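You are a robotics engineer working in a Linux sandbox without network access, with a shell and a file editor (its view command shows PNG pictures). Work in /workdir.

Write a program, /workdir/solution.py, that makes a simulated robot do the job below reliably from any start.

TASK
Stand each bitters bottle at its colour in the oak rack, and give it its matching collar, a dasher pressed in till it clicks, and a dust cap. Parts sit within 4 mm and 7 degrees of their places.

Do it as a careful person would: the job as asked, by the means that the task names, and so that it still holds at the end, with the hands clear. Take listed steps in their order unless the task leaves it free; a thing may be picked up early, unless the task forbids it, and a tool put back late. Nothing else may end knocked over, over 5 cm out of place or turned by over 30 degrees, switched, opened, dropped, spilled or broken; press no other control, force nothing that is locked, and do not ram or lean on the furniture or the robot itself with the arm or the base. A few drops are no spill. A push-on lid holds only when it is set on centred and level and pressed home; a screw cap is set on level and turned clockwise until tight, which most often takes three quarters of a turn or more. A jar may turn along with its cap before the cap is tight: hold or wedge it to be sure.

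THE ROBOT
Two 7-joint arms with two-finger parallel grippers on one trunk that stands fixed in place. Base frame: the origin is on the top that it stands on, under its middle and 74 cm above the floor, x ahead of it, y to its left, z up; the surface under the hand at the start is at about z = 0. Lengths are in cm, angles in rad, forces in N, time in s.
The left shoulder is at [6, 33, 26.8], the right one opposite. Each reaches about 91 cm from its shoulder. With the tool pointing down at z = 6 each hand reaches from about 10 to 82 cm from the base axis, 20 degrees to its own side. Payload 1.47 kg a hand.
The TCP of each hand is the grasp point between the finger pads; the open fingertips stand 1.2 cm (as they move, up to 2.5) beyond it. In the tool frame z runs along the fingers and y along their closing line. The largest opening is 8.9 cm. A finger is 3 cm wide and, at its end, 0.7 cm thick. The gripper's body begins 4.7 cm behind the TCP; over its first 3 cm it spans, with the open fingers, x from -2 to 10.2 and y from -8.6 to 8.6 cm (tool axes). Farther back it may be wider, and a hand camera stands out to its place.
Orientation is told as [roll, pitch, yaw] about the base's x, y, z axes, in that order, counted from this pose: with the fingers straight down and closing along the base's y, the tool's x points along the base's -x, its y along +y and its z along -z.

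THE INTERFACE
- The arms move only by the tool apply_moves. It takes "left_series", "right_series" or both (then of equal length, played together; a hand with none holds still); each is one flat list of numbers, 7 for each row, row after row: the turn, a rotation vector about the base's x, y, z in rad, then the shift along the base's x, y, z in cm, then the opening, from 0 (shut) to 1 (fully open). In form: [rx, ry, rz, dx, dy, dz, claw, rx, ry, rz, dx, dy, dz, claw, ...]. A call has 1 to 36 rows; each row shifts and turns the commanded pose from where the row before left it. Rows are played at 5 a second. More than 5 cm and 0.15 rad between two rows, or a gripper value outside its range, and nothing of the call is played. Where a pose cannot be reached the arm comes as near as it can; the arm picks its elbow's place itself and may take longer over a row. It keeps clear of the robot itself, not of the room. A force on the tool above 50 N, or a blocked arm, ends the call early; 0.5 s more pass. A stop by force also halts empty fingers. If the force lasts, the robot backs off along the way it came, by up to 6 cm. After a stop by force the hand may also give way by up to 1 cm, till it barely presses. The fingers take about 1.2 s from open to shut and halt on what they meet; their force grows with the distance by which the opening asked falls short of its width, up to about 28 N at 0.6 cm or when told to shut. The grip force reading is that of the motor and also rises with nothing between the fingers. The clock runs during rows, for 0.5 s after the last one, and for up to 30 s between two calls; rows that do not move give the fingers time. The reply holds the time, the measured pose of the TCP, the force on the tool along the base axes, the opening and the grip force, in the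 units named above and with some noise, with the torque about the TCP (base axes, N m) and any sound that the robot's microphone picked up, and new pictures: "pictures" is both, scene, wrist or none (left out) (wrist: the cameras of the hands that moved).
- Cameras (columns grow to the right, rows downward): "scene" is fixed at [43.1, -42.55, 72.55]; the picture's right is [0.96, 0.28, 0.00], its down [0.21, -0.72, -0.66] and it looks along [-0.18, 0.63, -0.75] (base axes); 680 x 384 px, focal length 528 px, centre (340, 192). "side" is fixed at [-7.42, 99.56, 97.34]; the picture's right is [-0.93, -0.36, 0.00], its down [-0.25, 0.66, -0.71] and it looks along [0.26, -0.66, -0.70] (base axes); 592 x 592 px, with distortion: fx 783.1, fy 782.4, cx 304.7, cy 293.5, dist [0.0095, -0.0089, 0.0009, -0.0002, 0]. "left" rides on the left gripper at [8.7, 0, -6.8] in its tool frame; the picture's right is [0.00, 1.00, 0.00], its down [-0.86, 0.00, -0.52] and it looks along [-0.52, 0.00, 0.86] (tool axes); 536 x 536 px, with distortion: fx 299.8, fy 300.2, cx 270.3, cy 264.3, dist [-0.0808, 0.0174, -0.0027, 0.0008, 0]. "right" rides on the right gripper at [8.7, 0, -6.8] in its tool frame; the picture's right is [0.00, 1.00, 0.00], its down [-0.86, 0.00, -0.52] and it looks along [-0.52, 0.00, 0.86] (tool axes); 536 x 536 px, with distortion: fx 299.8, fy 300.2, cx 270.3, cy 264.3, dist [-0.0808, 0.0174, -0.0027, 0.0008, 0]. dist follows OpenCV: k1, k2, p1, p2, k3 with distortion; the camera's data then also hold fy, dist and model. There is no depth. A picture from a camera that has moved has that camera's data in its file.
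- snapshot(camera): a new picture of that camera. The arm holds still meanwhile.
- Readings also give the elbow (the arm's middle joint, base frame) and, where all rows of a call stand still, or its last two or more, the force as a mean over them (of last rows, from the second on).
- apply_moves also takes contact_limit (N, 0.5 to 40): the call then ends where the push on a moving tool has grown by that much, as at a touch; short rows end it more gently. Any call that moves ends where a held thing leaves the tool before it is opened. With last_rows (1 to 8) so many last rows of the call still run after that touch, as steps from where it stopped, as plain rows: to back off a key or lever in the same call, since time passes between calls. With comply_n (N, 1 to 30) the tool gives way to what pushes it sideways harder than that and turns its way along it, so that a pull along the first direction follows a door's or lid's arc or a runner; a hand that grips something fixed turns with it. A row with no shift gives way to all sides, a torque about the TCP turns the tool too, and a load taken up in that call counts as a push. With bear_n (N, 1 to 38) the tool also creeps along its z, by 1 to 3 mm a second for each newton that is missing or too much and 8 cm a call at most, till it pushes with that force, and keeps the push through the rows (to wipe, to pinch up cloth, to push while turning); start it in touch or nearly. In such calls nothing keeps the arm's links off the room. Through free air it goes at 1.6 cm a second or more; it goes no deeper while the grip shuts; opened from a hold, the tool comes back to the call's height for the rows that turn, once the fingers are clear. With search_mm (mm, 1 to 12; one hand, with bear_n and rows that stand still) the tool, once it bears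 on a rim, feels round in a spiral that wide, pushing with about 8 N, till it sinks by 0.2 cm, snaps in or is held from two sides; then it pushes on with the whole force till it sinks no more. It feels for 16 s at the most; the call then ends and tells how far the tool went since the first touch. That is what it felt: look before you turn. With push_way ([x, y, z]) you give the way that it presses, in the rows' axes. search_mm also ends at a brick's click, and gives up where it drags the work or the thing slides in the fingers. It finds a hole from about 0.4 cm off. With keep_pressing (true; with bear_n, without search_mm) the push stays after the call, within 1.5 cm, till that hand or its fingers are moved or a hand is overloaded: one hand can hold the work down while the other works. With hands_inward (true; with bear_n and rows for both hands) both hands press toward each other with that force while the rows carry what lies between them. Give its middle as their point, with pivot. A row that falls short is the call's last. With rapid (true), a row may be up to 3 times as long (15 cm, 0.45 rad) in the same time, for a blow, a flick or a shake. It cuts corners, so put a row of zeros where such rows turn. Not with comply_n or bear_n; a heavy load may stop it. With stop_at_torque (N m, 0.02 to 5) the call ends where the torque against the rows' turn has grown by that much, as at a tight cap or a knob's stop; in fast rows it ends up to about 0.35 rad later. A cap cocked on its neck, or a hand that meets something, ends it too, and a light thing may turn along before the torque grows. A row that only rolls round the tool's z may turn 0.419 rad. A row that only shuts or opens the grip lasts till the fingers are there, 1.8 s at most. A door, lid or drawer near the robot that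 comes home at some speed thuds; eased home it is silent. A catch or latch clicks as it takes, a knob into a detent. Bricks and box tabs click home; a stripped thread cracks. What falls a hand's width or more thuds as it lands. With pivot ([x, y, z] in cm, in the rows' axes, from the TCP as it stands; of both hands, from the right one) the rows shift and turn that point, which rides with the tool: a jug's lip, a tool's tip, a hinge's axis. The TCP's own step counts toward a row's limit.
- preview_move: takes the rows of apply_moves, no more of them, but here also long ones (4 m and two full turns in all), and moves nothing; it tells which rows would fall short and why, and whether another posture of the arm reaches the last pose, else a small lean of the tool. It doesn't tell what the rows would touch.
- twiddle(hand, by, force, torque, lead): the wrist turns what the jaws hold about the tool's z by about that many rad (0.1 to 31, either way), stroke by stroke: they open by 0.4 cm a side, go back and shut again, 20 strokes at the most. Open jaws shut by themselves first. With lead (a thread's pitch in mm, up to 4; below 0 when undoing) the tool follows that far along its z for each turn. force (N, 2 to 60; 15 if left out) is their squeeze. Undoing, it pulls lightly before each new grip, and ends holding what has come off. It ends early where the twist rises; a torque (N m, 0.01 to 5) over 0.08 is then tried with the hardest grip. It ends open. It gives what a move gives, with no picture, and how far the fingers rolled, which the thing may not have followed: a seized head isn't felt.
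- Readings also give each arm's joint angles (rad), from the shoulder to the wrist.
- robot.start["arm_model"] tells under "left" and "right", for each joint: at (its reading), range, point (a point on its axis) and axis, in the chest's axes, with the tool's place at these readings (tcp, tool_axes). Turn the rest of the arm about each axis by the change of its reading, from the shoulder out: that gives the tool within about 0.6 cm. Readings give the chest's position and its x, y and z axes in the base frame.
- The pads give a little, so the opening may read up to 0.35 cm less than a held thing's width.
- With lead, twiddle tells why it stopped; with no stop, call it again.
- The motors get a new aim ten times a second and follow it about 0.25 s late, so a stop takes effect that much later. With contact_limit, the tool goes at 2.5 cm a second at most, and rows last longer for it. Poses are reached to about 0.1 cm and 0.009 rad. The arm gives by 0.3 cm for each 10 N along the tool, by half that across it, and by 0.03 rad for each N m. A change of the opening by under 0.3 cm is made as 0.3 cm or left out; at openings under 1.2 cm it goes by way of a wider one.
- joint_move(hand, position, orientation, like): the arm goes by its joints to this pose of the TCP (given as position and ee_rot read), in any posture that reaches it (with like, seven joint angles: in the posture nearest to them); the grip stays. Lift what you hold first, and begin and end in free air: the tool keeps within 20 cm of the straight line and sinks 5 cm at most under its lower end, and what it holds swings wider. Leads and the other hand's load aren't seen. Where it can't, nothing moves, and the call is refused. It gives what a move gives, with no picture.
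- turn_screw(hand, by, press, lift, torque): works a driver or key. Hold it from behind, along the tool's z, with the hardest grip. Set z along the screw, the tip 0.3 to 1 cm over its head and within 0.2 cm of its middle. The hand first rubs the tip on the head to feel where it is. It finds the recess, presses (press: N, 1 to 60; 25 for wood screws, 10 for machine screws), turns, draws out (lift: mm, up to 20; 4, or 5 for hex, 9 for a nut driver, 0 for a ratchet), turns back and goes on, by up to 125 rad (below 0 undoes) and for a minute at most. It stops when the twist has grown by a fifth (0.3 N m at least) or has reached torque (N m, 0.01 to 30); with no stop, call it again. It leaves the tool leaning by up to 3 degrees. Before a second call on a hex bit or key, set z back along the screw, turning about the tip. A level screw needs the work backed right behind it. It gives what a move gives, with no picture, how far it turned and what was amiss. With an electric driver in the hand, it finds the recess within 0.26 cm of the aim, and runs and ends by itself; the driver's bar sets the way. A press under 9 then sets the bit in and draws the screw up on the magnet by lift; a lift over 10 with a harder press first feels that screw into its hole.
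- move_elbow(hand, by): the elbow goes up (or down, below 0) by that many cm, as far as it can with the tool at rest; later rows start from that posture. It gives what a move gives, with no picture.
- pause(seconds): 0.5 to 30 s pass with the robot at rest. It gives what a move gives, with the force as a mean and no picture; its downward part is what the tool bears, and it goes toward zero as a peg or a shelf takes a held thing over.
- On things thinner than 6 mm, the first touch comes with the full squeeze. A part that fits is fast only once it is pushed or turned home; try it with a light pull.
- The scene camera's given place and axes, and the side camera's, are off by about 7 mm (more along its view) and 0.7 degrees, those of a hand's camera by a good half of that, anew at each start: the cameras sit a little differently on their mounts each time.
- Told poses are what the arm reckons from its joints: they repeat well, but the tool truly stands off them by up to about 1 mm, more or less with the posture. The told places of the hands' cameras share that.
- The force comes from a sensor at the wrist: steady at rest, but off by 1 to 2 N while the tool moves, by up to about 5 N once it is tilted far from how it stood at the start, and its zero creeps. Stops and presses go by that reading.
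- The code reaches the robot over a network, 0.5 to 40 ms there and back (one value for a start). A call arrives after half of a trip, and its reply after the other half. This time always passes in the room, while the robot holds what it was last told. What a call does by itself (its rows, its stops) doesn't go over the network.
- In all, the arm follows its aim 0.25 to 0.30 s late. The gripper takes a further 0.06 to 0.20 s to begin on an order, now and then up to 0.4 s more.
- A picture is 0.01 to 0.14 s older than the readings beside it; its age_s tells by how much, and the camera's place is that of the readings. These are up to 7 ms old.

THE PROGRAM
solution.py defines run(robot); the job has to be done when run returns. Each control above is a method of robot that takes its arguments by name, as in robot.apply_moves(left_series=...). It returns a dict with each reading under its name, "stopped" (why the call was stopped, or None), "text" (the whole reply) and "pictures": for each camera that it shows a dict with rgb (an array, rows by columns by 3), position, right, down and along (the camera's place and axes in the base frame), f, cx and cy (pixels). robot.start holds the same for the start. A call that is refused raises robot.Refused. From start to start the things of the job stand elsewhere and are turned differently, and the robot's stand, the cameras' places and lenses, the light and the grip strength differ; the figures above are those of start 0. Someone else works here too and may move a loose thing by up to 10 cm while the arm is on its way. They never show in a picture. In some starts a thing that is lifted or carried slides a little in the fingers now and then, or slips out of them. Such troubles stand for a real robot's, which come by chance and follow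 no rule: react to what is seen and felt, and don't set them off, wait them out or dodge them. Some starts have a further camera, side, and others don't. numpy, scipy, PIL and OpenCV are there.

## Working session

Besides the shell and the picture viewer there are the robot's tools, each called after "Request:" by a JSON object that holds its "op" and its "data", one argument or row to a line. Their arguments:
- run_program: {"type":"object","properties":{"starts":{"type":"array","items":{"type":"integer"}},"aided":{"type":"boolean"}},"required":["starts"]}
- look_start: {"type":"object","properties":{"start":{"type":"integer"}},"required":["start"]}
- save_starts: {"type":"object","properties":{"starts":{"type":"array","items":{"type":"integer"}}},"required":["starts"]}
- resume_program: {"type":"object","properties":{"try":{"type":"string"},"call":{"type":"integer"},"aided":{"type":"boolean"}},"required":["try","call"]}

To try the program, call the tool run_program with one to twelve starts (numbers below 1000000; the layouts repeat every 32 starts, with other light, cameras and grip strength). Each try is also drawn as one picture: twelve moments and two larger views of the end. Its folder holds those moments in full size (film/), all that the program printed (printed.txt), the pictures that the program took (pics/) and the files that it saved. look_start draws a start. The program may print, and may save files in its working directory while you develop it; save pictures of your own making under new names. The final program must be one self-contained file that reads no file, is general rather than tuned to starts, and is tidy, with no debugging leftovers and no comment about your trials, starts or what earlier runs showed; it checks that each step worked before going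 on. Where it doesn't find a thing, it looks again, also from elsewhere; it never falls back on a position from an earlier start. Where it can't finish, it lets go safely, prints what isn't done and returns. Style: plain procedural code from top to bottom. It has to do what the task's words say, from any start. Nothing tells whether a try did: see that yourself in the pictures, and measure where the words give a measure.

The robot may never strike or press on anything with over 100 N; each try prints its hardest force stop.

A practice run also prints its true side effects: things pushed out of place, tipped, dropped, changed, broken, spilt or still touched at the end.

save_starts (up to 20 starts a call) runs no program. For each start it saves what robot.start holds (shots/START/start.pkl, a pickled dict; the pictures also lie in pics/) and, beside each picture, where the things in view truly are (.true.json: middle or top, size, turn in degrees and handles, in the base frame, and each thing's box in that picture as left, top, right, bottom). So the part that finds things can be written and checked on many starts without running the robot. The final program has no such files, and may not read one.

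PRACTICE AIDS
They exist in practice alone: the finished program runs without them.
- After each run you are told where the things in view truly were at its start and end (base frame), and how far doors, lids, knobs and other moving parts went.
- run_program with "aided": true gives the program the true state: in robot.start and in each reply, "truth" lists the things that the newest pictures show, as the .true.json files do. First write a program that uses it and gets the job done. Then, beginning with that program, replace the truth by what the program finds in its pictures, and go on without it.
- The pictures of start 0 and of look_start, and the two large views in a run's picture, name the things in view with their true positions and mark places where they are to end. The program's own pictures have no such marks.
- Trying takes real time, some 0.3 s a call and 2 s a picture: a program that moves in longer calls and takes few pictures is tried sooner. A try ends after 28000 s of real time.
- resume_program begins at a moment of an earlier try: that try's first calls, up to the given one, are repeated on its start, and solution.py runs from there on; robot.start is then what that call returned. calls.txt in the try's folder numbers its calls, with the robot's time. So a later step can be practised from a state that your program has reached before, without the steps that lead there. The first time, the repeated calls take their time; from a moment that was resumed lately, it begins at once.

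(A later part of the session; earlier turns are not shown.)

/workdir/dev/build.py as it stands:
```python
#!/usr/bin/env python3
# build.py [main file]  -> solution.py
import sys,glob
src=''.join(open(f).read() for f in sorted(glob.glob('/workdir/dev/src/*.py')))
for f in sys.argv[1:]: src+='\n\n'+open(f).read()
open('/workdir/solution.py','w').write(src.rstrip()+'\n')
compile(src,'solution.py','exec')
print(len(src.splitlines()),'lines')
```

```bash
cd /workdir/dev; cat src/70_job.py; cat x_dev.py
```

```text
# ---------------------------------------------------------------- handling the parts


def aim_finely(pose):
    """Goes to a pose and takes out what the arm is off by. Tells whether it is there."""
    arrived = glide(pose, 0.4)
    for _ in range(2):
        shift, spin = pose[:3, 3] - told_pose()[:3, 3], turn_between(pose[:3, :3], told_pose()[:3, :3])
        if arrived and (norm(shift) > 0.04 or norm(spin) > 0.012):
            arrived = play([pose_of(job.aim[:3, 3] + 0.8 * shift, turn(0.8 * spin) @ job.aim[:3, :3])])
    return arrived


def feel(way, speed):
    """Moves at so many cm a second until the hand touches something. Tells whether it did."""
    return not glide(shifted(job.aim, way), speed / 22, contact_limit=4)


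def holding():
    return abs(reading('grip_width') - job.load.size) < 0.35


def load_pose():
    return told_pose() @ job.load.grip


def last_look(part):
    """Looks at a part from just above it and follows a small shift. Tells whether it is there as it was."""
    views = having_in_sight(part, [photograph()])
    if not views:
        return True
    seen = slide(twin(part), views, 0.4)
    trace('last', target=seen, view=views[0], was=part.pose)
    if seen.score < LIKELY[part.kind] * (1 - 0.06 * job.misses):
        return False
    if apart(middle(seen), middle(part)) < 0.3:
        views += part.views
    part.pose = locate(part, views, STANDING if upright(part) else LYING, 0.4, np.eye(3)[:2]).pose
    return part.kind != 'cap' or right_way(part, views) > -0.3


def pick(hold):
    """Takes a part as planned. Tells whether it is in the hand."""
    part, planned = hold.part, hold.part.pose
    set_jaws(hold.opening)
    if follow(hold.there) and last_look(part):
        tool = part.pose @ inv(planned) @ hold.tool
        if aim_finely(backed(tool, 2.8)) and not feel(2.8 * tool[:3, 2], 2.0):
            set_jaws(0)
            off = carried(inv(told_pose()), tool[:3, 3])
            hold.grip, job.load = shifted(hold.grip, off * [1, 0, 1]), hold
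            if reading('grip_width') < 0.3:
                doubt(part)
        if not (job.load and holding() and glide(shifted(job.aim, hold.up), 0.3) and holding()):
            let_go(hold)
    forget(part)
    return job.load is not None


def let_go(hold):
    """Opens the jaws and draws the hand back. Gives the spot where the part was."""
    spot, job.load = (told_pose() @ hold.grip)[:3, 3], None
    set_jaws(max(hold.opening, reading('grip_width') + 0.5))
    glide(backed(job.aim, HOVER + 1))
    return spot


def carry(goals, lift):
    """Takes the held part to so high above one of its goals. Tells whether it is there."""
    for _ in range(2):
        for end in endings(job.load, goals, -0.05)[:8]:
            if go_to(shifted(end, lift * UP), 0.7, [shifted(end, -2 * UP)]) or not holding():
                return holding()
        unwind(0)
    return False


def in_hand(view):
    """The held part where it was when a view was taken."""
    return thing_at(job.load.part.kind, job.load.part.tone, view.tool @ job.load.grip)


def measure_grip(view):
    """Finds the held part, which is about upright, in a view, and takes note if it has slid between the pads."""
    was, closing = in_hand(view), view.tool[:3, 1]
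    axes = tool_axes(closing, unit(UP - closing[2] * closing))
    held = locate(was, [view], (0.05, 0.02, 0.3, 0.005, 0.03, 0.005), 1.0, axes.T[2:], axes)
    trace('grip', held=held, view=view, was=was.pose)
    moved, tilted = abs((middle(held) - middle(was)) @ axes), norm(held.pose[:3, 2] - was.pose[:3, 2])
    if held.score > 0.45 and (moved[0] > 0.11 or moved[2] > 0.2 or tilted > 0.055):
        job.load.grip = inv(view.tool) @ held.pose


def seat_of(kind, colour):
    """Where the origin of a part belongs."""
    stack = job.stacks[colour]
    x, y, _ = stack[0].pose[:3, 3] if stack else carried(job.blocks['rack'].pose, RACK_HOLES[job.holes[colour]])
    return np.array([x, y, SEATS[kind]])


def sight_seat(colour, view):
    """The seat of the held part, as a view shows what it is to go on. None if it doesn't show that."""
    stack, rack, held = job.stacks[colour], job.blocks['rack'], in_hand(view)
    base = rack if not stack else stack[-1] if held.kind == 'cap' else stack[0]
    seen = thing_at(base.kind, base.tone, base.pose, [held] + [thing for thing in [rack] + stack if thing is not base])
    seen = locate(seen, [view], (0.12, 0.12, 0.08, 1e-4, 1e-4, 1e-4 if stack else 0.005), 0.6, np.eye(3)[:2])
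    trace('seat', target=seen, view=view, was=base.pose)
    good = seen.score > 0.24 - 0.025 * job.misses
    return carried(seen.pose @ inv(base.pose), seat_of(held.kind, colour)) if good else None


def look_past_load():
    """A picture from a little to the side, where the held part doesn't hide what is under it."""
    here = job.aim
    go_to(shifted(here, 3 * UP + 4 * here[:3, :3] @ CAMERA_AXES[:, 1]), 0.7)
    view = photograph()
    go_to(here, 0.7)
    return view


def tool_for(place):
    """The pose of the tool, near its present one, in which the held part stands upright at a place."""
    axes = (job.aim @ job.load.grip)[:3, :3]
    return pose_of(place, turn(swing(axes[:, 2], UP)) @ axes) @ inv(job.load.grip)


def line_up(colour):
    """Brings the held part over its seat and looks at both. Gives the seat as it is seen, or None."""
    kind = job.load.part.kind
    seat, lift = seat_of(kind, colour), ENTRIES[kind] + HOVER
    for _ in range(3):
        if apart(load_pose()[:3, 3], seat) < 1 and load_pose()[2, 2] > 0.995:
            glide(tool_for(seat + lift * UP))
        elif not carry(seat_poses(seat), lift):
            return None
        view, grip = photograph(), job.load.grip
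        if not holding():
            return None
        measure_grip(view)
        if norm(job.load.grip[:3, 2] - grip[:3, 2]) < 0.1:
            seen = sight_seat(colour, view)
            return sight_seat(colour, look_past_load()) if seen is None else seen
    return None


def insert(colour):
    """Lowers the held part onto its seat, trying a little to the side when it meets a rim. Tells whether it is in."""
    entry, job.clicked = ENTRIES[job.load.part.kind], False
    for number, (along, across) in enumerate(PROBES):
        if along == across == 0:
            seat = line_up(colour)
        closing = unit(job.aim[:3, 1] * [1, 1, 0])
        aside = along * np.cross(closing, UP) + across * closing
        if seat is None or not aim_finely(tool_for(seat + aside + (entry + 0.7) * UP)):
            return False
        touched = feel(-(entry + 2) * UP, 0.9)
        height = load_pose()[2, 3] - seat[2]
        trace('probe', kind=job.load.part.kind, number=number, height=height, touched=touched)
        if not holding() or not touched or job.clicked or height < 0.45 * entry:
            return holding() and (touched or job.clicked)
        glide(shifted(job.aim, (entry + 0.7 - height) * UP), 0.3)
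    return False


def press_home(dasher):
    """Presses a dasher in with the fingertips on its flange, until it clicks. Tells whether they met it."""
    axes = turn(swing(job.aim[:3, 2], -UP)) @ job.aim[:3, :3]
    over = pose_of(dasher.pose[:3, 3] + (1.55 + fingertip(1.2)) * UP, axes)
    if not visit(shifted(over, 3 * UP)):
        return False
    set_jaws(1.25)
    arrived, free = aim_finely(over), np.array(reading('force'))
    met = arrived and feel(-1.25 * UP, 0.9)
    for _ in range(16):
        force = reading('force') - free
        if met and not job.clicked and force[2] < 40:
            play([shifted(job.aim, [0.02 * force[0], 0.02 * force[1], -0.22])])
            trace('push', force=force)
    trace('press', clicked=job.clicked, met=met, at=told_pose()[:3, 3] - over[:3, 3])
    glide(shifted(over, HOVER * UP), 0.3)
    return met


def seen_on_seat(kind, colour, views):
    """The part as the views show it on its seat; None if they don't."""
    seat = seat_of(kind, colour)
    beside = [job.blocks['rack']] + [other for other in job.stacks[colour] if other.kind != kind]
    part = thing_at(kind, PART_TONES.get(kind, colour), pose_of(seat, np.eye(3)), beside)
    part = locate(part, views, (0.15, 0.15, 0.05 if kind == 'bottle' else 0.2, 0.01, 0.01, 1e-4), 0.3, np.eye(3)[:2])
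    if views: trace('sits', target=part, view=views[0], was=pose_of(seat, np.eye(3)))
    return part if part.score > SEATED[kind] and norm(part.pose[:3, 3] - seat) < 0.45 else None


def confirm(kind, colour, views):
    """The part as it sits on its seat, by these views or else by a closer look; None if it isn't there."""
    above = np.r_[seat_of(kind, colour)[:2], 15]
    return seen_on_seat(kind, colour, views) or seen_on_seat(kind, colour, look_round(above, 4, 3))


def adopt(kind, colour, views):
    """Counts a part as fitted if it is seen on its seat; a dasher is also felt and pressed home. Tells if it is."""
    seat, part = seat_of(kind, colour), confirm(kind, colour, views)
    if part is None:
        return False
    job.stacks[colour].append(part)
    restack(colour, seat if kind in ('collar', 'cap') else part.pose[:3, 3])
    presses = [press_home(part) for _ in range(3) if kind == 'dasher' and not job.clicked]
    part.home = kind != 'dasher' or job.clicked
    if not part.home and not any(presses):
        job.stacks[colour].pop()
    return part.home or any(presses)


def put_down():
    """Puts the held part on a free spot, in whatever pose if need be. Gives the spot where it left the hand."""
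    part, grip = job.load.part, job.load.grip
    anyhow = [(0, station(*free_spot(part) + 11 * UP, 0, yaw) @ grip) for yaw in np.arange(12) * np.pi / 6]
    if carry(resting_poses(part), 2) or (holding() and carry(anyhow, 2)) or holding():
        feel(-job.aim[2, 3] * UP, 1.0)
    return let_go(job.load)


def shove(move):
    """Pushes or rolls a part a little way with the shut fingertips. Tells whether the hand could get there."""
    if not go_to(backed(move.tool, HOVER), onward=[move.tool, shifted(move.tool, move.way)]):
        return False
    trace('nudge', at=move.tool[:3, 3], z=move.tool[:3, 2], x=move.tool[:3, 0], way=move.way)
    if aim_finely(shifted(move.tool, UP)):
        if feel(-UP, 0.9):
            play([shifted(job.aim, -0.08 * UP)])
        glide(shifted(job.aim, move.way), 0.06, contact_limit=6)
    glide(backed(job.aim, HOVER), 0.3)
    forget(move.part)
    return True


def loosen(parts):
    """Moves one of some parts to where it is easier to take. Gives the spot, or None if there is no way to."""
    for part in parts:
        hold = plan_move(part, resting_poses(part), 2)
        if hold:
            return put_down() if pick(hold) else middle(part)
    set_jaws(0)
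    moves = [move for part in parts if not (part.kind == 'bottle' and upright(part)) for move in shoves(part)]
    for move in sorted(moves, key=lambda move: move.cost)[:50]:
        if shove(move):
            return middle(move.part)
    return None


def place(colour):
    """Fits the held part and checks that it sits. Tells whether it does."""
    kind = job.load.part.kind
    kept = not insert(colour) and holding()
    spot = put_down() if kept else let_go(job.load)
    if apart(spot, seat_of(kind, colour)) < 3 and adopt(kind, colour, [photograph()]):
        return True
    if kept:
        survey()
    else:
        look_for(spot)
    return False


def fit(kind, colour):
    """Finds a part of this kind for one bottle and fits it, or gives up after some attempts."""
    def attempts_on(part):
        return sum(apart(spot, middle(part)) < 1 for spot in tried)

    tried, job.clicked = [], False
    if job.round and adopt(kind, colour, []):
        return
    for job.misses in range(10):
        parts = loose_parts((kind, PART_TONES.get(kind, colour)))
        if not parts:
            return
        parts.sort(key=lambda part: (attempts_on(part), part.pose[2, 2] < 0.98, -part.score))
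        part = parts[0]
        trace('try', kind=kind, colour=colour, attempt=job.misses, part=part)
        found = examine(part)
        tried.append(middle(part))
        if not found:
            doubt(part)
            look_for(middle(part))
            continue
        unwind()
        sure = kind != 'cap' or upright(part) or right_way(part, part.views) > 0.3
        if kind == 'cap' and not upright(part): trace('way', votes=float(right_way(part, part.views)))
        hold = sure and plan_move(part, seat_poses(seat_of(kind, colour)), ENTRIES[kind] + HOVER)
        trace('plan', hold=hold)
        if hold and not pick(hold):
            look_for(middle(part))
        elif hold and place(colour):
            return
        elif not hold and all(map(attempts_on, parts)):
            spot = loosen(parts)
            if spot is not None:
                look_for(spot)
            elif part.score < SURE[kind]:
                doubt(part)
            else:
                return


def inspect():
    """Looks at the rack once more, and strikes off the topmost parts that are no longer on it."""
    views = look_round(middle(job.blocks['rack']) + 14 * UP, 10, 3)
    for colour, stack in job.stacks.items():
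        while stack and not confirm(stack[-1].kind, colour, showing(views, middle(stack[-1]), 3)):
            stack.pop()


def shortfalls():
    missing = [f'the {kind} for {colour} is not fitted' for colour in COLOURS
               for kind in list(SEATS)[len(job.stacks[colour]):]]
    return missing + [f'the dasher for {colour} did not click' for colour in COLOURS
                      for part in job.stacks[colour] if not part.home]


def run(robot):
    job.robot, job.reply, job.load, job.clicked = robot, robot.start, None, False
    job.white, job.mount, job.calibrated, job.looks = np.float32([200, 200, 200]), np.zeros(6), False, 0
    job.blocks, job.holes, job.sheet, job.fence = {}, {}, 52.0, MAP_Y[0]
    job.loose, job.stacks = [], {colour: [] for colour in COLOURS}
    job.misses, job.dice = 0, np.random.default_rng(0)
    use('right')
    go_to(station(*PARKED))
    use('left')
    for job.round in range(3):
        job.doubted = []
        survey()
        for level, kind in enumerate(SEATS):
            if kind == 'collar':
                check_stock()
            for colour in reversed(COLOURS):
                if len(job.stacks[colour]) == level:
                    fit(kind, colour)
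        inspect()
        if all(len(stack) == len(SEATS) for stack in job.stacks.values()):
            break
    visit(station(*READY))
    print('Not done: ' + '; '.join(shortfalls()) + '.' if shortfalls() else 'All five bottles are complete.')
import pickle, time, traceback, os
LOG=open('trace.txt','w'); RAW=[]; EV=[]; STATE=[]
def out(*a):
    print(f"[{job.reply['t']:.0f}|{NCALL[0]}]",*a,file=LOG); LOG.flush()
def fmt(v):
    if isinstance(v,np.ndarray): return str(np.round(v,2).tolist()).replace(' ','')
    if isinstance(v,float): return f'{v:.2f}'
    if isinstance(v,Record) and hasattr(v,'kind'): return f"{v.kind}/{v.tone}@{fmt(middle(v))}a{fmt(v.pose[:3,2]) if v.pose[2,2]<.999 else ''}s{v.score:.2f}"
    if isinstance(v,Record) and hasattr(v,'stance'): return f"cost{v.cost:.2f} z{fmt(v.tool[:3,2])} x{fmt(v.tool[:3,0])} grip{fmt(v.grip[:3,3])}{fmt(v.grip[:3,2])} w{v.size}/{v.opening:.1f}"
    return str(v)
def trace(tag,**k):
    view=k.pop('view',None); was=k.pop('was',None); t=k.get('held') or k.get('target')
    if was is not None:
        A=view.tool[:3,:3] if tag=='grip' else np.eye(3)
        k['d']=(middle(t)-carried(was,SHAPES[t.kind].middle))@A; k['r']=np.degrees(swing(was[:3,2],t.pose[:3,2])@A).round(0)
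        EV.append((tag,view.n,t.kind,t.tone,t.pose.copy(),was.copy(),[(b.kind,b.tone,b.pose.copy()) for b in t.beside]))
    out(tag,*[f'{a}={fmt(b)}' for a,b in k.items()])
NCALL=[0]
class Spy:
    def __init__(s,r): s.r=r; s.start=r.start; s.Refused=r.Refused
    def __getattr__(s,n):
        def f(**k):
            try: r=getattr(s.r,n)(**k)
            except s.Refused as e: out('  ! REFUSED',n,str(e)[:150]); raise
            NCALL[0]+=1
            if n=='joint_move': out('  jm',np.round(job.reply[k['hand']+'_joint angles'],1))
            if n=='preview_move':
                bad=[v for a,v in r.items() if 'fall short' in a]
                if bad: out('  preview',str(bad)[:150])
                return r
            extra=[l[:110] for l in r['text'].split('\n') if not l.startswith(('left_','right_','t:','chest','left joints','right joints')) and 'as much as was asked' not in l]
            if extra and n!='move_elbow': out('  !',n,extra,'w',r.get('left_grip_width'))
            if 'left_elbow' in r: STATE.append((NCALL[0],r['t'],*r['left_position'],*r['left_force'],r['left_grip_width'],*r['left_elbow'],*r['left_joint angles']))
            return r
        return f
_view_of=view_of
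def view_of(picture,place,opening):
    v=_view_of(picture,place,opening); v.n=len(RAW)
    RAW.append(dict(picture={**picture,'rgb':cv2.imencode('.png',picture['rgb'])[1]},place=place,opening=opening,call=NCALL[0],t=job.reply['t'],truth=job.reply.get('truth'))); return v
def wrap(name,post=None):
    g=globals(); f=g[name]
    def w(*a,**k):
        t=time.time(); n=len(RAW); r=f(*a,**k); out(name,f'views{n}-{len(RAW)} {time.time()-t:.0f}s',post(r,*a) if post else ''); return r
    g[name]=w
def wanted():
    have=[(t.kind,t.tone) for t in everything()]
    return {k:n-have.count(k) for k,n in {**PARTS,**CUPS}.items() if n!=have.count(k)}
def world(): return [(t.kind,t.tone,t.pose.copy()) for t in everything()]
def _s(r,*a):
    EV.append(('world',len(RAW),world())); return 'wanted '+str(wanted())+' odd: '+' '.join(fmt(t) for t in job.loose if not t.pose[2,2]>.98 or t.score<SURE[t.kind] and t.kind!='cup')
wrap('survey',_s); wrap('look_for',_s); wrap('examine',lambda r,p:f'{r} {fmt(p)}'); wrap('loosen',lambda r,p:fmt(r)); wrap('pick',lambda r,hold:f'{r} {fmt(hold.part)} w{reading("grip_width")}'); wrap('put_down',lambda r:fmt(r)); wrap('carry',lambda r,*a:f'{r} z{fmt(job.aim[:3,2])} x{fmt(job.aim[:3,0])}'); wrap('inspect',_s)
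_run=run
def run(robot):
    t=time.time()
    try: _run(Spy(robot))
    except Exception: out('CRASH',traceback.format_exc()); print(traceback.format_exc()[-600:])
    out('end',round(time.time()-t),{c:len(s) for c,s in job.stacks.items()})
    pickle.dump(dict(raw=RAW,ev=EV,mount=job.mount,state=np.array(STATE)),open('log.pkl','wb'))
```

```bash
cd /workdir/dev; python3 build.py x_dev.py; cat an.py | head -60; ls /workdir; ls /workdir/tries 2>/dev/null | tail -5
```

```text
1645 lines
#!/usr/bin/env python3
import sys,pickle,re,glob,numpy as np
np.set_printoptions(precision=2,suppress=True,linewidth=200)
def short(l):
    l=re.sub(r'(-?\d+\.\d\d+)',lambda m:f'{float(m[1]):.1f}' if abs(float(m[1]))>=1 else m[1],l)
    for a,b in (('/black',''),('/cork',''),('wanted {} ',''),('odd: ',''),("left hand out of reach, approached as far as the arm can: ",'SHORT '),('apply_moves ',''),('; the commanded pose is now the measured one',''),('-0.0,','0,'),('0.0,','0,'),('kind=',''),('colour=',''),('attempt=','#'),('part=',''),('target=',''),('held=',''),('views','v')): l=l.replace(a,b) if a not in('-0.0,','0.0,') else re.sub(r'(?<![\d.])'+a.replace('.','\\.'),b,l)
    return l
for pat in sys.argv[1:]:
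  for run in sorted(glob.glob('/workdir/runs/'+pat)):
    print('=====',run.split('/')[-1])
    L=open(run+'/trace.txt').read().split('\n'); prev=0; N=[]; seen={}; skipped=0
    for l in L:
        b=l.split('] ',1)[-1]; tag=b.split(' ')[0]; show=True
        if tag=='try': show='attempt=0' not in l
        elif tag=='plan': show='None' in l or 'False' in l
        elif tag=='carry': show='False' in l
        elif tag=='examine': show='False' in l
        elif tag=='way': show=float(l.split('=')[-1])<0.5
        elif tag=='push': show=False; prev=eval(re.search(r'force=(\S+)',l)[1])[2]
        elif b.startswith('  jm') or tag in('inspect',): show=False
        elif tag=='pick': show='True' not in l or 'right' in l
        elif tag=='probe':
            show=False; n=int(re.search(r'number=(\d+)',l)[1]); h=float(re.search(r'height=(\S+)',l)[1])
            if n: N.append(round(h,2))
            if (h<0.5 and (n or abs(h)>0.25)) or n==15: show=True; l+=f' {N[:2]}'; N=[]
        elif tag in('grip','seat','sits','last'):
            d=np.array(eval(re.search(r' d=(\S+)',l)[1])); r=np.array(eval(re.search(r' r=(\S+)',l)[1])); s=float(re.search(r's(-?\d\.\d\d) ',l)[1])
            show=abs(d).max()>(0.19 if tag=='grip' else 0.29) or abs(r).max()>3 or s<0.33
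        elif tag=='press': show='True' not in l
        elif 'heard: snap' in l or 'preview' in l: show=False
        if show:
            key=re.sub(r'[-\d.]+','',b)[:70] if tag not in('grip','probe','survey') else l; seen[key]=seen.get(key,0)+1
            if seen[key]<=2: print(short(l)[:185])
            else: skipped+=1
    try: D=pickle.load(open(run+'/log.pkl','rb'))
    except Exception: continue
    S=D['state']; print('skipped',skipped,'click N',prev,'elbow zmin',S[:,11].min(),'Fmax',np.linalg.norm(S[:,5:8],axis=1).max().round(1),'views',len(D['raw']))
dev
pics
runs
shots
solution.py
start0
```

Request:
{"op": "run_program", "data": {
  "starts": [112,176,208,156],
  "aided": true
}}

```text
start 112: the program ran to its end; ended at 1840 s after 1003 calls; force stops 0; side effects: none; picture: runs/027_start112/film.png
truly, at the start (base frame, cm): oak bitters rack middle [45.1, 14.9, 1.7], turned -86.0 degrees; red bitters bottle middle [29.3, -3.5, 5.2], turned -108.0 degrees; red collar middle [29.3, 16.3, 2.5], turned -100.0 degrees; black dust cap middle [18.8, 40.4, 1.1], turned 69.0 degrees; orange bitters bottle middle [45.5, -7.9, 5.2], turned -66.0 degrees; orange collar middle [37.4, 38.0, 0.7], turned 101.0 degrees; black dust cap middle [15.3, 27.5, 0.8], turned -93.0 degrees; yellow bitters bottle middle [16.5, -2.3, 5.2], turned 41.0 degrees; yellow collar middle [28.3, 10.3, 2.5], turned -100.0 degrees; black dust cap middle [16.2, 25.2, 0.8], turned -94.0 degrees; green bitters bottle middle [32.1, -10.4, 5.2], turned -118.0 degrees; green collar middle [30.3, 22.2, 2.5], turned -100.0 degrees; black dust cap middle [17.4, 19.4, 2.9], turned 54.0 degrees; purple bitters bottle middle [35.8, 1.2, 5.2], turned -86.0 degrees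; purple collar middle [30.8, 27.1, 2.5], turned -102.0 degrees; black dust cap middle [23.8, 3.6, 1.1], turned 145.0 degrees
truly, at the end (base frame, cm): oak bitters rack middle [45.1, 14.9, 1.7], turned -86.0 degrees; red bitters bottle middle [45.2, 28.2, 6.4], turned -62.0 degrees; red collar middle [45.2, 28.2, 9.9], turned -69.0 degrees; black dust cap middle [46.1, 15.1, 13.7], turned 69.0 degrees; orange bitters bottle middle [45.6, 21.6, 6.4], turned -37.0 degrees; orange collar middle [45.6, 21.6, 9.9], turned 71.0 degrees; black dust cap middle [45.2, 28.2, 13.7], turned -152.0 degrees; yellow bitters bottle middle [46.1, 15.1, 6.4], turned 86.0 degrees; yellow collar middle [46.2, 15.0, 9.9], turned -84.0 degrees; black dust cap middle [45.6, 21.6, 13.7], turned -109.0 degrees; green bitters bottle middle [46.5, 8.4, 6.4], turned -87.0 degrees; green collar middle [46.6, 8.3, 9.9], turned -99.0 degrees; black dust cap middle [47.0, 1.9, 13.7], turned 57.0 degrees; purple bitters bottle middle [46.9, 1.8, 6.4], turned -71.0 degrees; purple collar middle [46.9, 1.8, 9.9], turned -131.0 degrees; black dust cap middle [46.5, 8.4, 13.7], turned 174.0 degrees
All five bottles are complete.

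start 176: the program ran to its end; ended at 1249 s after 696 calls; force stops 0; side effects: none; picture: runs/027_start176/film.png
truly, at the start (base frame, cm): oak bitters rack middle [45.1, 14.9, 1.7], turned -86.0 degrees; red bitters bottle middle [29.3, -3.6, 5.2], turned -108.0 degrees; red collar middle [29.3, 16.3, 2.5], turned -100.0 degrees; black dust cap middle [18.8, 40.4, 1.1], turned 69.0 degrees; orange bitters bottle middle [45.5, -7.9, 5.2], turned -67.0 degrees; orange collar middle [37.4, 38.0, 0.7], turned 101.0 degrees; black dust cap middle [15.3, 27.4, 0.8], turned -93.0 degrees; yellow bitters bottle middle [16.5, -2.3, 5.2], turned 41.0 degrees; yellow collar middle [28.3, 10.3, 2.5], turned -100.0 degrees; black dust cap middle [16.2, 25.2, 0.8], turned -94.0 degrees; green bitters bottle middle [32.1, -10.4, 5.2], turned -118.0 degrees; green collar middle [30.3, 22.2, 2.5], turned -100.0 degrees; black dust cap middle [17.4, 19.4, 2.9], turned 54.0 degrees; purple bitters bottle middle [35.8, 1.2, 5.2], turned -86.0 degrees; purple collar middle [30.8, 27.1, 2.5], turned -102.0 degrees; black dust cap middle [23.8, 3.6, 1.1], turned 145.0 degrees
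truly, at the end (base frame, cm): oak bitters rack middle [45.2, 14.9, 1.7], turned -86.0 degrees; red bitters bottle middle [45.2, 28.2, 6.4], turned -64.0 degrees; red collar middle [45.2, 28.2, 9.9], turned -73.0 degrees; black dust cap middle [46.0, 15.0, 13.7], turned 69.0 degrees; orange bitters bottle middle [45.7, 21.6, 6.4], turned -36.0 degrees; orange collar middle [45.7, 21.5, 9.9], turned 70.0 degrees; black dust cap middle [45.8, 21.5, 13.7], turned 174.0 degrees; yellow bitters bottle middle [46.1, 15.0, 6.4], turned 87.0 degrees; yellow collar middle [46.1, 15.0, 9.9], turned -84.0 degrees; black dust cap middle [45.2, 28.2, 13.7], turned 29.0 degrees; green bitters bottle middle [46.6, 8.4, 6.4], turned -87.0 degrees; green collar middle [46.6, 8.3, 9.9], turned -98.0 degrees; black dust cap middle [46.5, 8.4, 13.7], turned 69.0 degrees; purple bitters bottle middle [47.0, 1.8, 6.4], turned -72.0 degrees; purple collar middle [46.9, 1.9, 9.9], turned -133.0 degrees; black dust cap middle [47.0, 1.8, 13.7], turned 160.0 degrees
All five bottles are complete.

start 208: the program ran to its end; ended at 1289 s after 724 calls; force stops 0; side effects: none; picture: runs/027_start208/film.png
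truly, at the start (base frame, cm): oak bitters rack middle [45.1, 14.9, 1.7], turned -86.0 degrees; red bitters bottle middle [29.3, -3.6, 5.2], turned -108.0 degrees; red collar middle [29.3, 16.3, 2.5], turned -100.0 degrees; black dust cap middle [18.8, 40.4, 1.1], turned 69.0 degrees; orange bitters bottle middle [45.5, -7.9, 5.2], turned -67.0 degrees; orange collar middle [37.4, 38.0, 0.7], turned 101.0 degrees; black dust cap middle [15.3, 27.4, 0.8], turned -93.0 degrees; yellow bitters bottle middle [16.5, -2.3, 5.2], turned 41.0 degrees; yellow collar middle [28.3, 10.3, 2.5], turned -100.0 degrees; black dust cap middle [16.2, 25.2, 0.8], turned -94.0 degrees; green bitters bottle middle [32.1, -10.4, 5.2], turned -118.0 degrees; green collar middle [30.3, 22.2, 2.5], turned -100.0 degrees; black dust cap middle [17.4, 19.4, 2.9], turned 54.0 degrees; purple bitters bottle middle [35.8, 1.2, 5.2], turned -86.0 degrees; purple collar middle [30.8, 27.1, 2.5], turned -102.0 degrees; black dust cap middle [23.8, 3.6, 1.1], turned 145.0 degrees
truly, at the end (base frame, cm): oak bitters rack middle [45.2, 14.9, 1.7], turned -86.0 degrees; red bitters bottle middle [45.2, 28.1, 6.4], turned -62.0 degrees; red collar middle [45.3, 28.2, 9.9], turned -70.0 degrees; black dust cap middle [46.2, 15.1, 13.7], turned 69.0 degrees; orange bitters bottle middle [45.7, 21.6, 6.4], turned -36.0 degrees; orange collar middle [45.6, 21.5, 9.9], turned 71.0 degrees; black dust cap middle [45.7, 21.6, 13.7], turned -14.0 degrees; yellow bitters bottle middle [46.1, 15.0, 6.4], turned 85.0 degrees; yellow collar middle [46.2, 15.0, 9.9], turned -69.0 degrees; black dust cap middle [45.2, 28.2, 13.7], turned 30.0 degrees; green bitters bottle middle [46.4, 8.4, 6.4], turned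 -87.0 degrees; green collar middle [46.4, 8.5, 9.9], turned -100.0 degrees; black dust cap middle [47.0, 1.7, 13.7], turned 69.0 degrees; purple bitters bottle middle [47.0, 1.8, 6.4], turned -72.0 degrees; purple collar middle [47.0, 1.7, 9.9], turned -125.0 degrees; black dust cap middle [46.5, 8.4, 13.7], turned 175.0 degrees
All five bottles are complete.

start 156: the program ran to its end; ended at 1317 s after 711 calls; force stops 0; side effects: none; picture: runs/027_start156/film.png
truly, at the start (base frame, cm): oak bitters rack middle [46.1, 24.2, 1.7], turned -89.0 degrees; red bitters bottle middle [24.3, 6.0, 5.2], turned -23.0 degrees; red collar middle [35.5, 23.8, 2.5], turned -180.0 degrees; black dust cap middle [18.5, 42.5, 0.8], turned -108.0 degrees; orange bitters bottle middle [29.0, -0.6, 5.2], turned -166.0 degrees; orange collar middle [35.4, 49.6, 1.5], turned -28.0 degrees; black dust cap middle [17.7, 40.6, 0.8], turned 151.0 degrees; yellow bitters bottle middle [9.7, 8.6, 5.2], turned 180.0 degrees; yellow collar middle [33.5, 19.4, 2.5], turned 172.0 degrees; black dust cap middle [15.1, 30.4, 1.1], turned -139.0 degrees; green bitters bottle middle [16.3, 14.1, 5.2], turned 1.0 degrees; green collar middle [33.4, 33.8, 2.5], turned -90.0 degrees; black dust cap middle [18.7, 24.5, 1.1], turned 65.0 degrees; purple bitters bottle middle [35.8, 10.0, 5.2], turned -99.0 degrees; purple collar middle [33.4, 39.8, 2.5], turned -90.0 degrees; black dust cap middle [20.9, 19.6, 2.9], turned -113.0 degrees
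truly, at the end (base frame, cm): oak bitters rack middle [46.1, 24.2, 1.7], turned -89.0 degrees; red bitters bottle middle [46.9, 37.4, 6.4], turned 38.0 degrees; red collar middle [46.9, 37.4, 9.9], turned -138.0 degrees; black dust cap middle [46.8, 37.4, 13.7], turned 43.0 degrees; orange bitters bottle middle [46.9, 30.9, 6.4], turned -104.0 degrees; orange collar middle [47.0, 30.9, 9.9], turned -77.0 degrees; black dust cap middle [46.9, 30.8, 13.7], turned -120.0 degrees; yellow bitters bottle middle [47.0, 24.3, 6.4], turned -120.0 degrees; yellow collar middle [47.1, 24.3, 9.9], turned -172.0 degrees; black dust cap middle [47.1, 17.5, 13.7], turned -154.0 degrees; green bitters bottle middle [47.1, 17.5, 6.4], turned 30.0 degrees; green collar middle [47.2, 17.5, 9.9], turned -106.0 degrees; black dust cap middle [46.9, 24.3, 13.7], turned 50.0 degrees; purple bitters bottle middle [47.2, 11.0, 6.4], turned -84.0 degrees; purple collar middle [47.3, 11.0, 9.9], turned -135.0 degrees; black dust cap middle [47.2, 11.0, 13.7], turned -99.0 degrees
All five bottles are complete.
```

```bash
cd /workdir/dev; python3 an.py '027_start*' | grep -v "survey v" | cut -c1-170
```

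```text
===== 027_start112
[558|306]   ! ['stopped in row 8 (left hand): the held thing left the tool'] w 0.0
[564|308] pick v49-50 18s False dasher@[26.0,29.0,2.5]as0.59 w4.0
[588|320] look_for v50-54 23s wanted {('cup', 'copper'): 2} cap@[16.2,25.3,0.73]a[1.0,-0.09,-0.03]s0.64 cap@[15.3,27.5,0.72]a[-1.0,0.05,0.0]s0.75
[588|320] try dasher green #1 dasher@[22.9,11.4,2.5]as0.57
[829|483] pick v69-70 5s False cap@[18.8,40.5,1.1]as0.71 w3.1
[850|495] look_for v70-74 17s wanted {('cup', 'copper'): 2} cap@[16.3,25.3,0.7]a[1.0,-0.06,0.01]s0.70 cap@[15.3,27.5,0.7]a[-1.0,0.04,-0.0]s0.74
[850|495] try cap green #1 cap@[23.9,3.8,1.1]as0.71
[920|535] plan hold=None
[920|535] try cap orange #1 cap@[16.3,25.3,0.7]a[1.0,-0.06,0.01]s0.70
[920|535] way votes=0.00
[920|535] plan hold=False
[932|538] nudge at=[15.8,26.7,3.5] z=[-0.64,0.02,-0.76] x=[0.04,1.0,-0.0] way=[0.11,3.0,0.0]
[942|543] loosen v80-80 23s [15.3,27.5,0.7]
[961|555] try cap orange #2 cap@[16.3,25.3,0.71]a[0.99,-0.11,0.0]s0.66
[961|555] way votes=0.00
[961|555] plan hold=False
[970|560] last cap@[15.3,26.2,0.83]a[-0.46,0.89,-0.02]s0.67 d=[0.1,-0.3,0.0] r=[0,0,0.0]
[979|566] pick v84-85 12s False cap@[15.2,26.4,0.82]a[-0.45,0.89,-0.05]s0.66 w3.1
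[979|566] loosen v84-85 17s [15.2,26.4,0.82]
[1011|587] plan hold=None
[1027|591] nudge at=[15.6,27.6,3.5] z=[-0.64,0.01,-0.76] x=[0.02,1.0,0.0] way=[-0.07,-3.0,0.0]
[1091|624] loosen v99-99 6s None
[1120|638] last cap@[14.7,25.6,0.77]a[1.0,0.01,-0.04]s0.40 d=[-0.4,0,0.0] r=[0,0,0.0]
[1127|643] pick v102-103 12s False cap@[14.8,25.6,0.75]a[1.0,0,0.09]s0.60 w3.6
[1355|759] try cap red #1 cap@[15.2,19.2,0.75]a[0.94,0.35,0.03]s0.58
[1431|794] try cap red #2 cap@[14.5,22.5,0.72]a[-0.9,-0.44,-0.01]s0.69
[1487|819] put_down v142-142 10s [31.3,-0.22,0.79]
[1566|858] grip cap@[45.2,28.2,19.0]as0.59 d=[-0.23,0,0.04] r=[0,-1.0,-0.0]
[1693|928] sits cap@[45.8,21.9,13.7]as0.06 d=[0.28,0.31,0.01] r=[0,0,0.0]
[1724|943] put_down v172-172 11s [31.3,-0.42,0.75]
[1746|955] look_for v172-176 13s cap@[32.2,-1.2,0.74]a[0.7,-0.71,0.01]s0.74
[1840|1003] end 1769 {'red': 4, 'orange': 4, 'yellow': 4, 'green': 4, 'purple': 4}

skipped 44 click N 29.2 elbow zmin 26.39 Fmax 31.7 views 185
===== 027_start156
[514|257] probe collar number=0 height=0.44 touched=True []
[534|268] last collar/red@[35.2,24.2,2.5]as0.00 d=[-0.4,0.4,0.0] r=[0,0,0.0]
[534|268] pick v49-50 6s False collar/red@[35.6,23.8,2.5]as0.80 w4.3
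[558|280] look_for v50-54 20s cap@[17.9,40.7,0.83]a[0.42,0.91,-0.04]s0.47 cap@[18.5,42.5,0.78]a[-0.95,0.3,0.01]s0.50 dasher@[26.9,12.9,1.3]a[-0.14,0.99,0.0]s0.51
[558|280] try collar red #1 collar/red@[32.5,32.5,2.5]as0.77
[947|535] plan hold=None
[947|535] try cap orange #1 cap@[17.9,40.7,0.83]a[0.42,0.91,-0.04]s0.47
[947|535] way votes=-0.52
[947|535] plan hold=False
[957|540] last cap@[18.0,41.1,0.83]a[0.42,0.91,-0.04]s0.47 d=[0.1,0.4,0.0] r=[0,0,0.0]
[966|546] pick v81-82 11s False cap@[17.9,40.8,0.81]a[0.48,0.88,-0.0]s0.47 w2.8
[966|546] loosen v81-82 15s [17.9,40.8,0.81]
[987|558] look_for v82-86 18s cap@[18.5,42.5,0.8]a[-0.95,0.31,0.01]s0.66 cap@[17.8,40.8,0.82]a[0.46,0.89,-0.02]s0.70
[987|558] try cap orange #2 cap@[17.8,40.8,0.82]a[0.46,0.89,-0.02]s0.70
[1012|568] way votes=0.00
[1012|568] plan hold=False
[1046|584] put_down v90-90 17s [29.1,11.0,0.81]
[1046|584] loosen v89-90 37s [29.1,11.0,0.81]
[1170|643] plan hold=None
[1202|658] put_down v104-104 9s [29.2,9.5,0.87]
[1226|670] look_for v104-108 12s cap@[30.3,9.9,0.86]a[0.71,0.7,0.01]s0.79
[1226|670] try cap red #1 cap@[30.3,9.9,0.86]a[0.71,0.7,0.01]s0.79
[1317|711] end 1426 {'red': 4, 'orange': 4, 'yellow': 4, 'green': 4, 'purple': 4}

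skipped 3 click N 22.1 elbow zmin 29.28 Fmax 25.1 views 117
===== 027_start176
[192|96] probe bottle number=1 height=0.05 touched=True [0.05]
[853|498] plan hold=None
[853|498] try cap orange #1 cap@[16.3,25.2,0.78]a[1.0,-0.06,-0.06]s0.57
[853|498] way votes=0.00
[853|498] plan hold=False
[864|501] nudge at=[15.9,26.6,3.6] z=[-0.64,0.02,-0.76] x=[0.03,1.0,-0.0] way=[0.1,3.0,0.0]
[876|508] loosen v70-70 21s [15.3,27.4,0.83]
[895|520] look_for v70-74 17s cap@[16.1,25.2,0.84]a[1.0,-0.06,-0.03]s0.68 cap@[15.3,28.7,0.91]a[-0.99,0.13,0.03]s0.76
[895|520] try cap orange #2 cap@[15.3,28.7,0.91]a[-0.99,0.13,0.03]s0.76
[910|529] plan hold=None
[941|545] put_down v78-78 14s [32.6,-0.4,1.9]
[941|545] loosen v77-78 31s [32.6,-0.4,1.9]
[965|557] look_for v78-82 19s cap@[16.1,25.2,0.84]a[1.0,-0.06,-0.03]s0.68 cap@[32.5,-0.61,0.91]a[-0.74,-0.67,-0.02]s0.73
[1001|574] last cap@[32.4,-0.31,0.84]a[-0.74,-0.68,-0.0]s0.03 d=[-0.1,0.3,0.0] r=[0,0,0.0]
[1001|574] pick v85-86 5s False cap@[32.5,-0.61,0.84]a[-0.74,-0.68,-0.0]s0.82 w3.0
[1100|622] way votes=0.00
[1100|622] plan hold=False
[1128|637] put_down v97-97 12s [31.2,-0.36,0.78]
[1155|652] look_for v97-101 19s cap@[31.8,-1.0,0.88]a[-0.7,0.71,-0.01]s0.75
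[1155|652] try cap red #1 cap@[31.8,-1.0,0.88]a[-0.7,0.71,-0.01]s0.75
[1249|696] end 1397 {'red': 4, 'orange': 4, 'yellow': 4, 'green': 4, 'purple': 4}

skipped 4 click N 22.2 elbow zmin 33.7 Fmax 32.5 views 110
===== 027_start208
[310|161] last collar/purple@[30.6,27.5,2.5]as0.10 d=[-0.2,0.4,0.0] r=[0,0,0.0]
[310|161] pick v31-32 7s False collar/purple@[30.8,27.1,2.5]as0.79 w4.3
[333|173] look_for v32-36 21s wanted {('cup', 'copper'): 1} cap@[18.8,40.5,1.1]as0.61 cap@[16.3,25.3,0.84]a[0.99,-0.11,-0.05]s0.71 cap@[15.3,27.5,0.84]a[-1.0,0.05,-0.01]s
[333|173] try collar purple #1 collar/purple@[30.5,30.1,2.5]as0.79
[904|519] plan hold=None
[904|519] try cap orange #1 cap@[16.3,25.3,0.84]a[0.99,-0.11,-0.05]s0.71
[904|519] way votes=0.00
[904|519] plan hold=False
[915|522] nudge at=[15.8,26.7,3.4] z=[-0.74,0.04,-0.67] x=[-0.05,-1.0,0.0] way=[0.14,3.0,0.0]
[925|529] loosen v78-78 19s [15.3,27.5,0.84]
[943|541] look_for v78-82 17s wanted {('cup', 'copper'): 1} cap@[16.3,25.3,0.84]a[0.99,-0.13,-0.02]s0.64 cap@[15.5,28.0,0.85]a[-1.0,0.09,0.01]s0.75
[943|541] try cap orange #2 cap@[15.5,28.0,0.85]a[-1.0,0.09,0.01]s0.75
[959|550] plan hold=None
[970|554] nudge at=[15.9,27.1,3.4] z=[-0.74,0.03,-0.67] x=[-0.04,-1.0,0.0] way=[0.12,3.0,0.0]
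[980|561] loosen v85-85 20s [15.4,27.9,0.84]
[998|573] look_for v85-89 19s wanted {('cup', 'copper'): 1} cap@[16.3,25.3,0.81]a[0.99,-0.12,-0.0]s0.65 cap@[15.6,28.5,0.87]a[-0.99,0.12,0.01]s0.72
[1044|598] put_down v93-93 14s [32.6,-0.37,1.9]
[1138|647] way votes=0.00
[1138|647] plan hold=False
[1168|663] put_down v104-104 8s [31.3,-0.35,0.76]
[1195|678] try cap red #1 cap@[32.0,-1.0,0.84]a[-0.71,0.7,-0.0]s0.74
[1289|724] end 1415 {'red': 4, 'orange': 4, 'yellow': 4, 'green': 4, 'purple': 4}

skipped 7 click N 19.7 elbow zmin 35.91 Fmax 27.7 views 117
```

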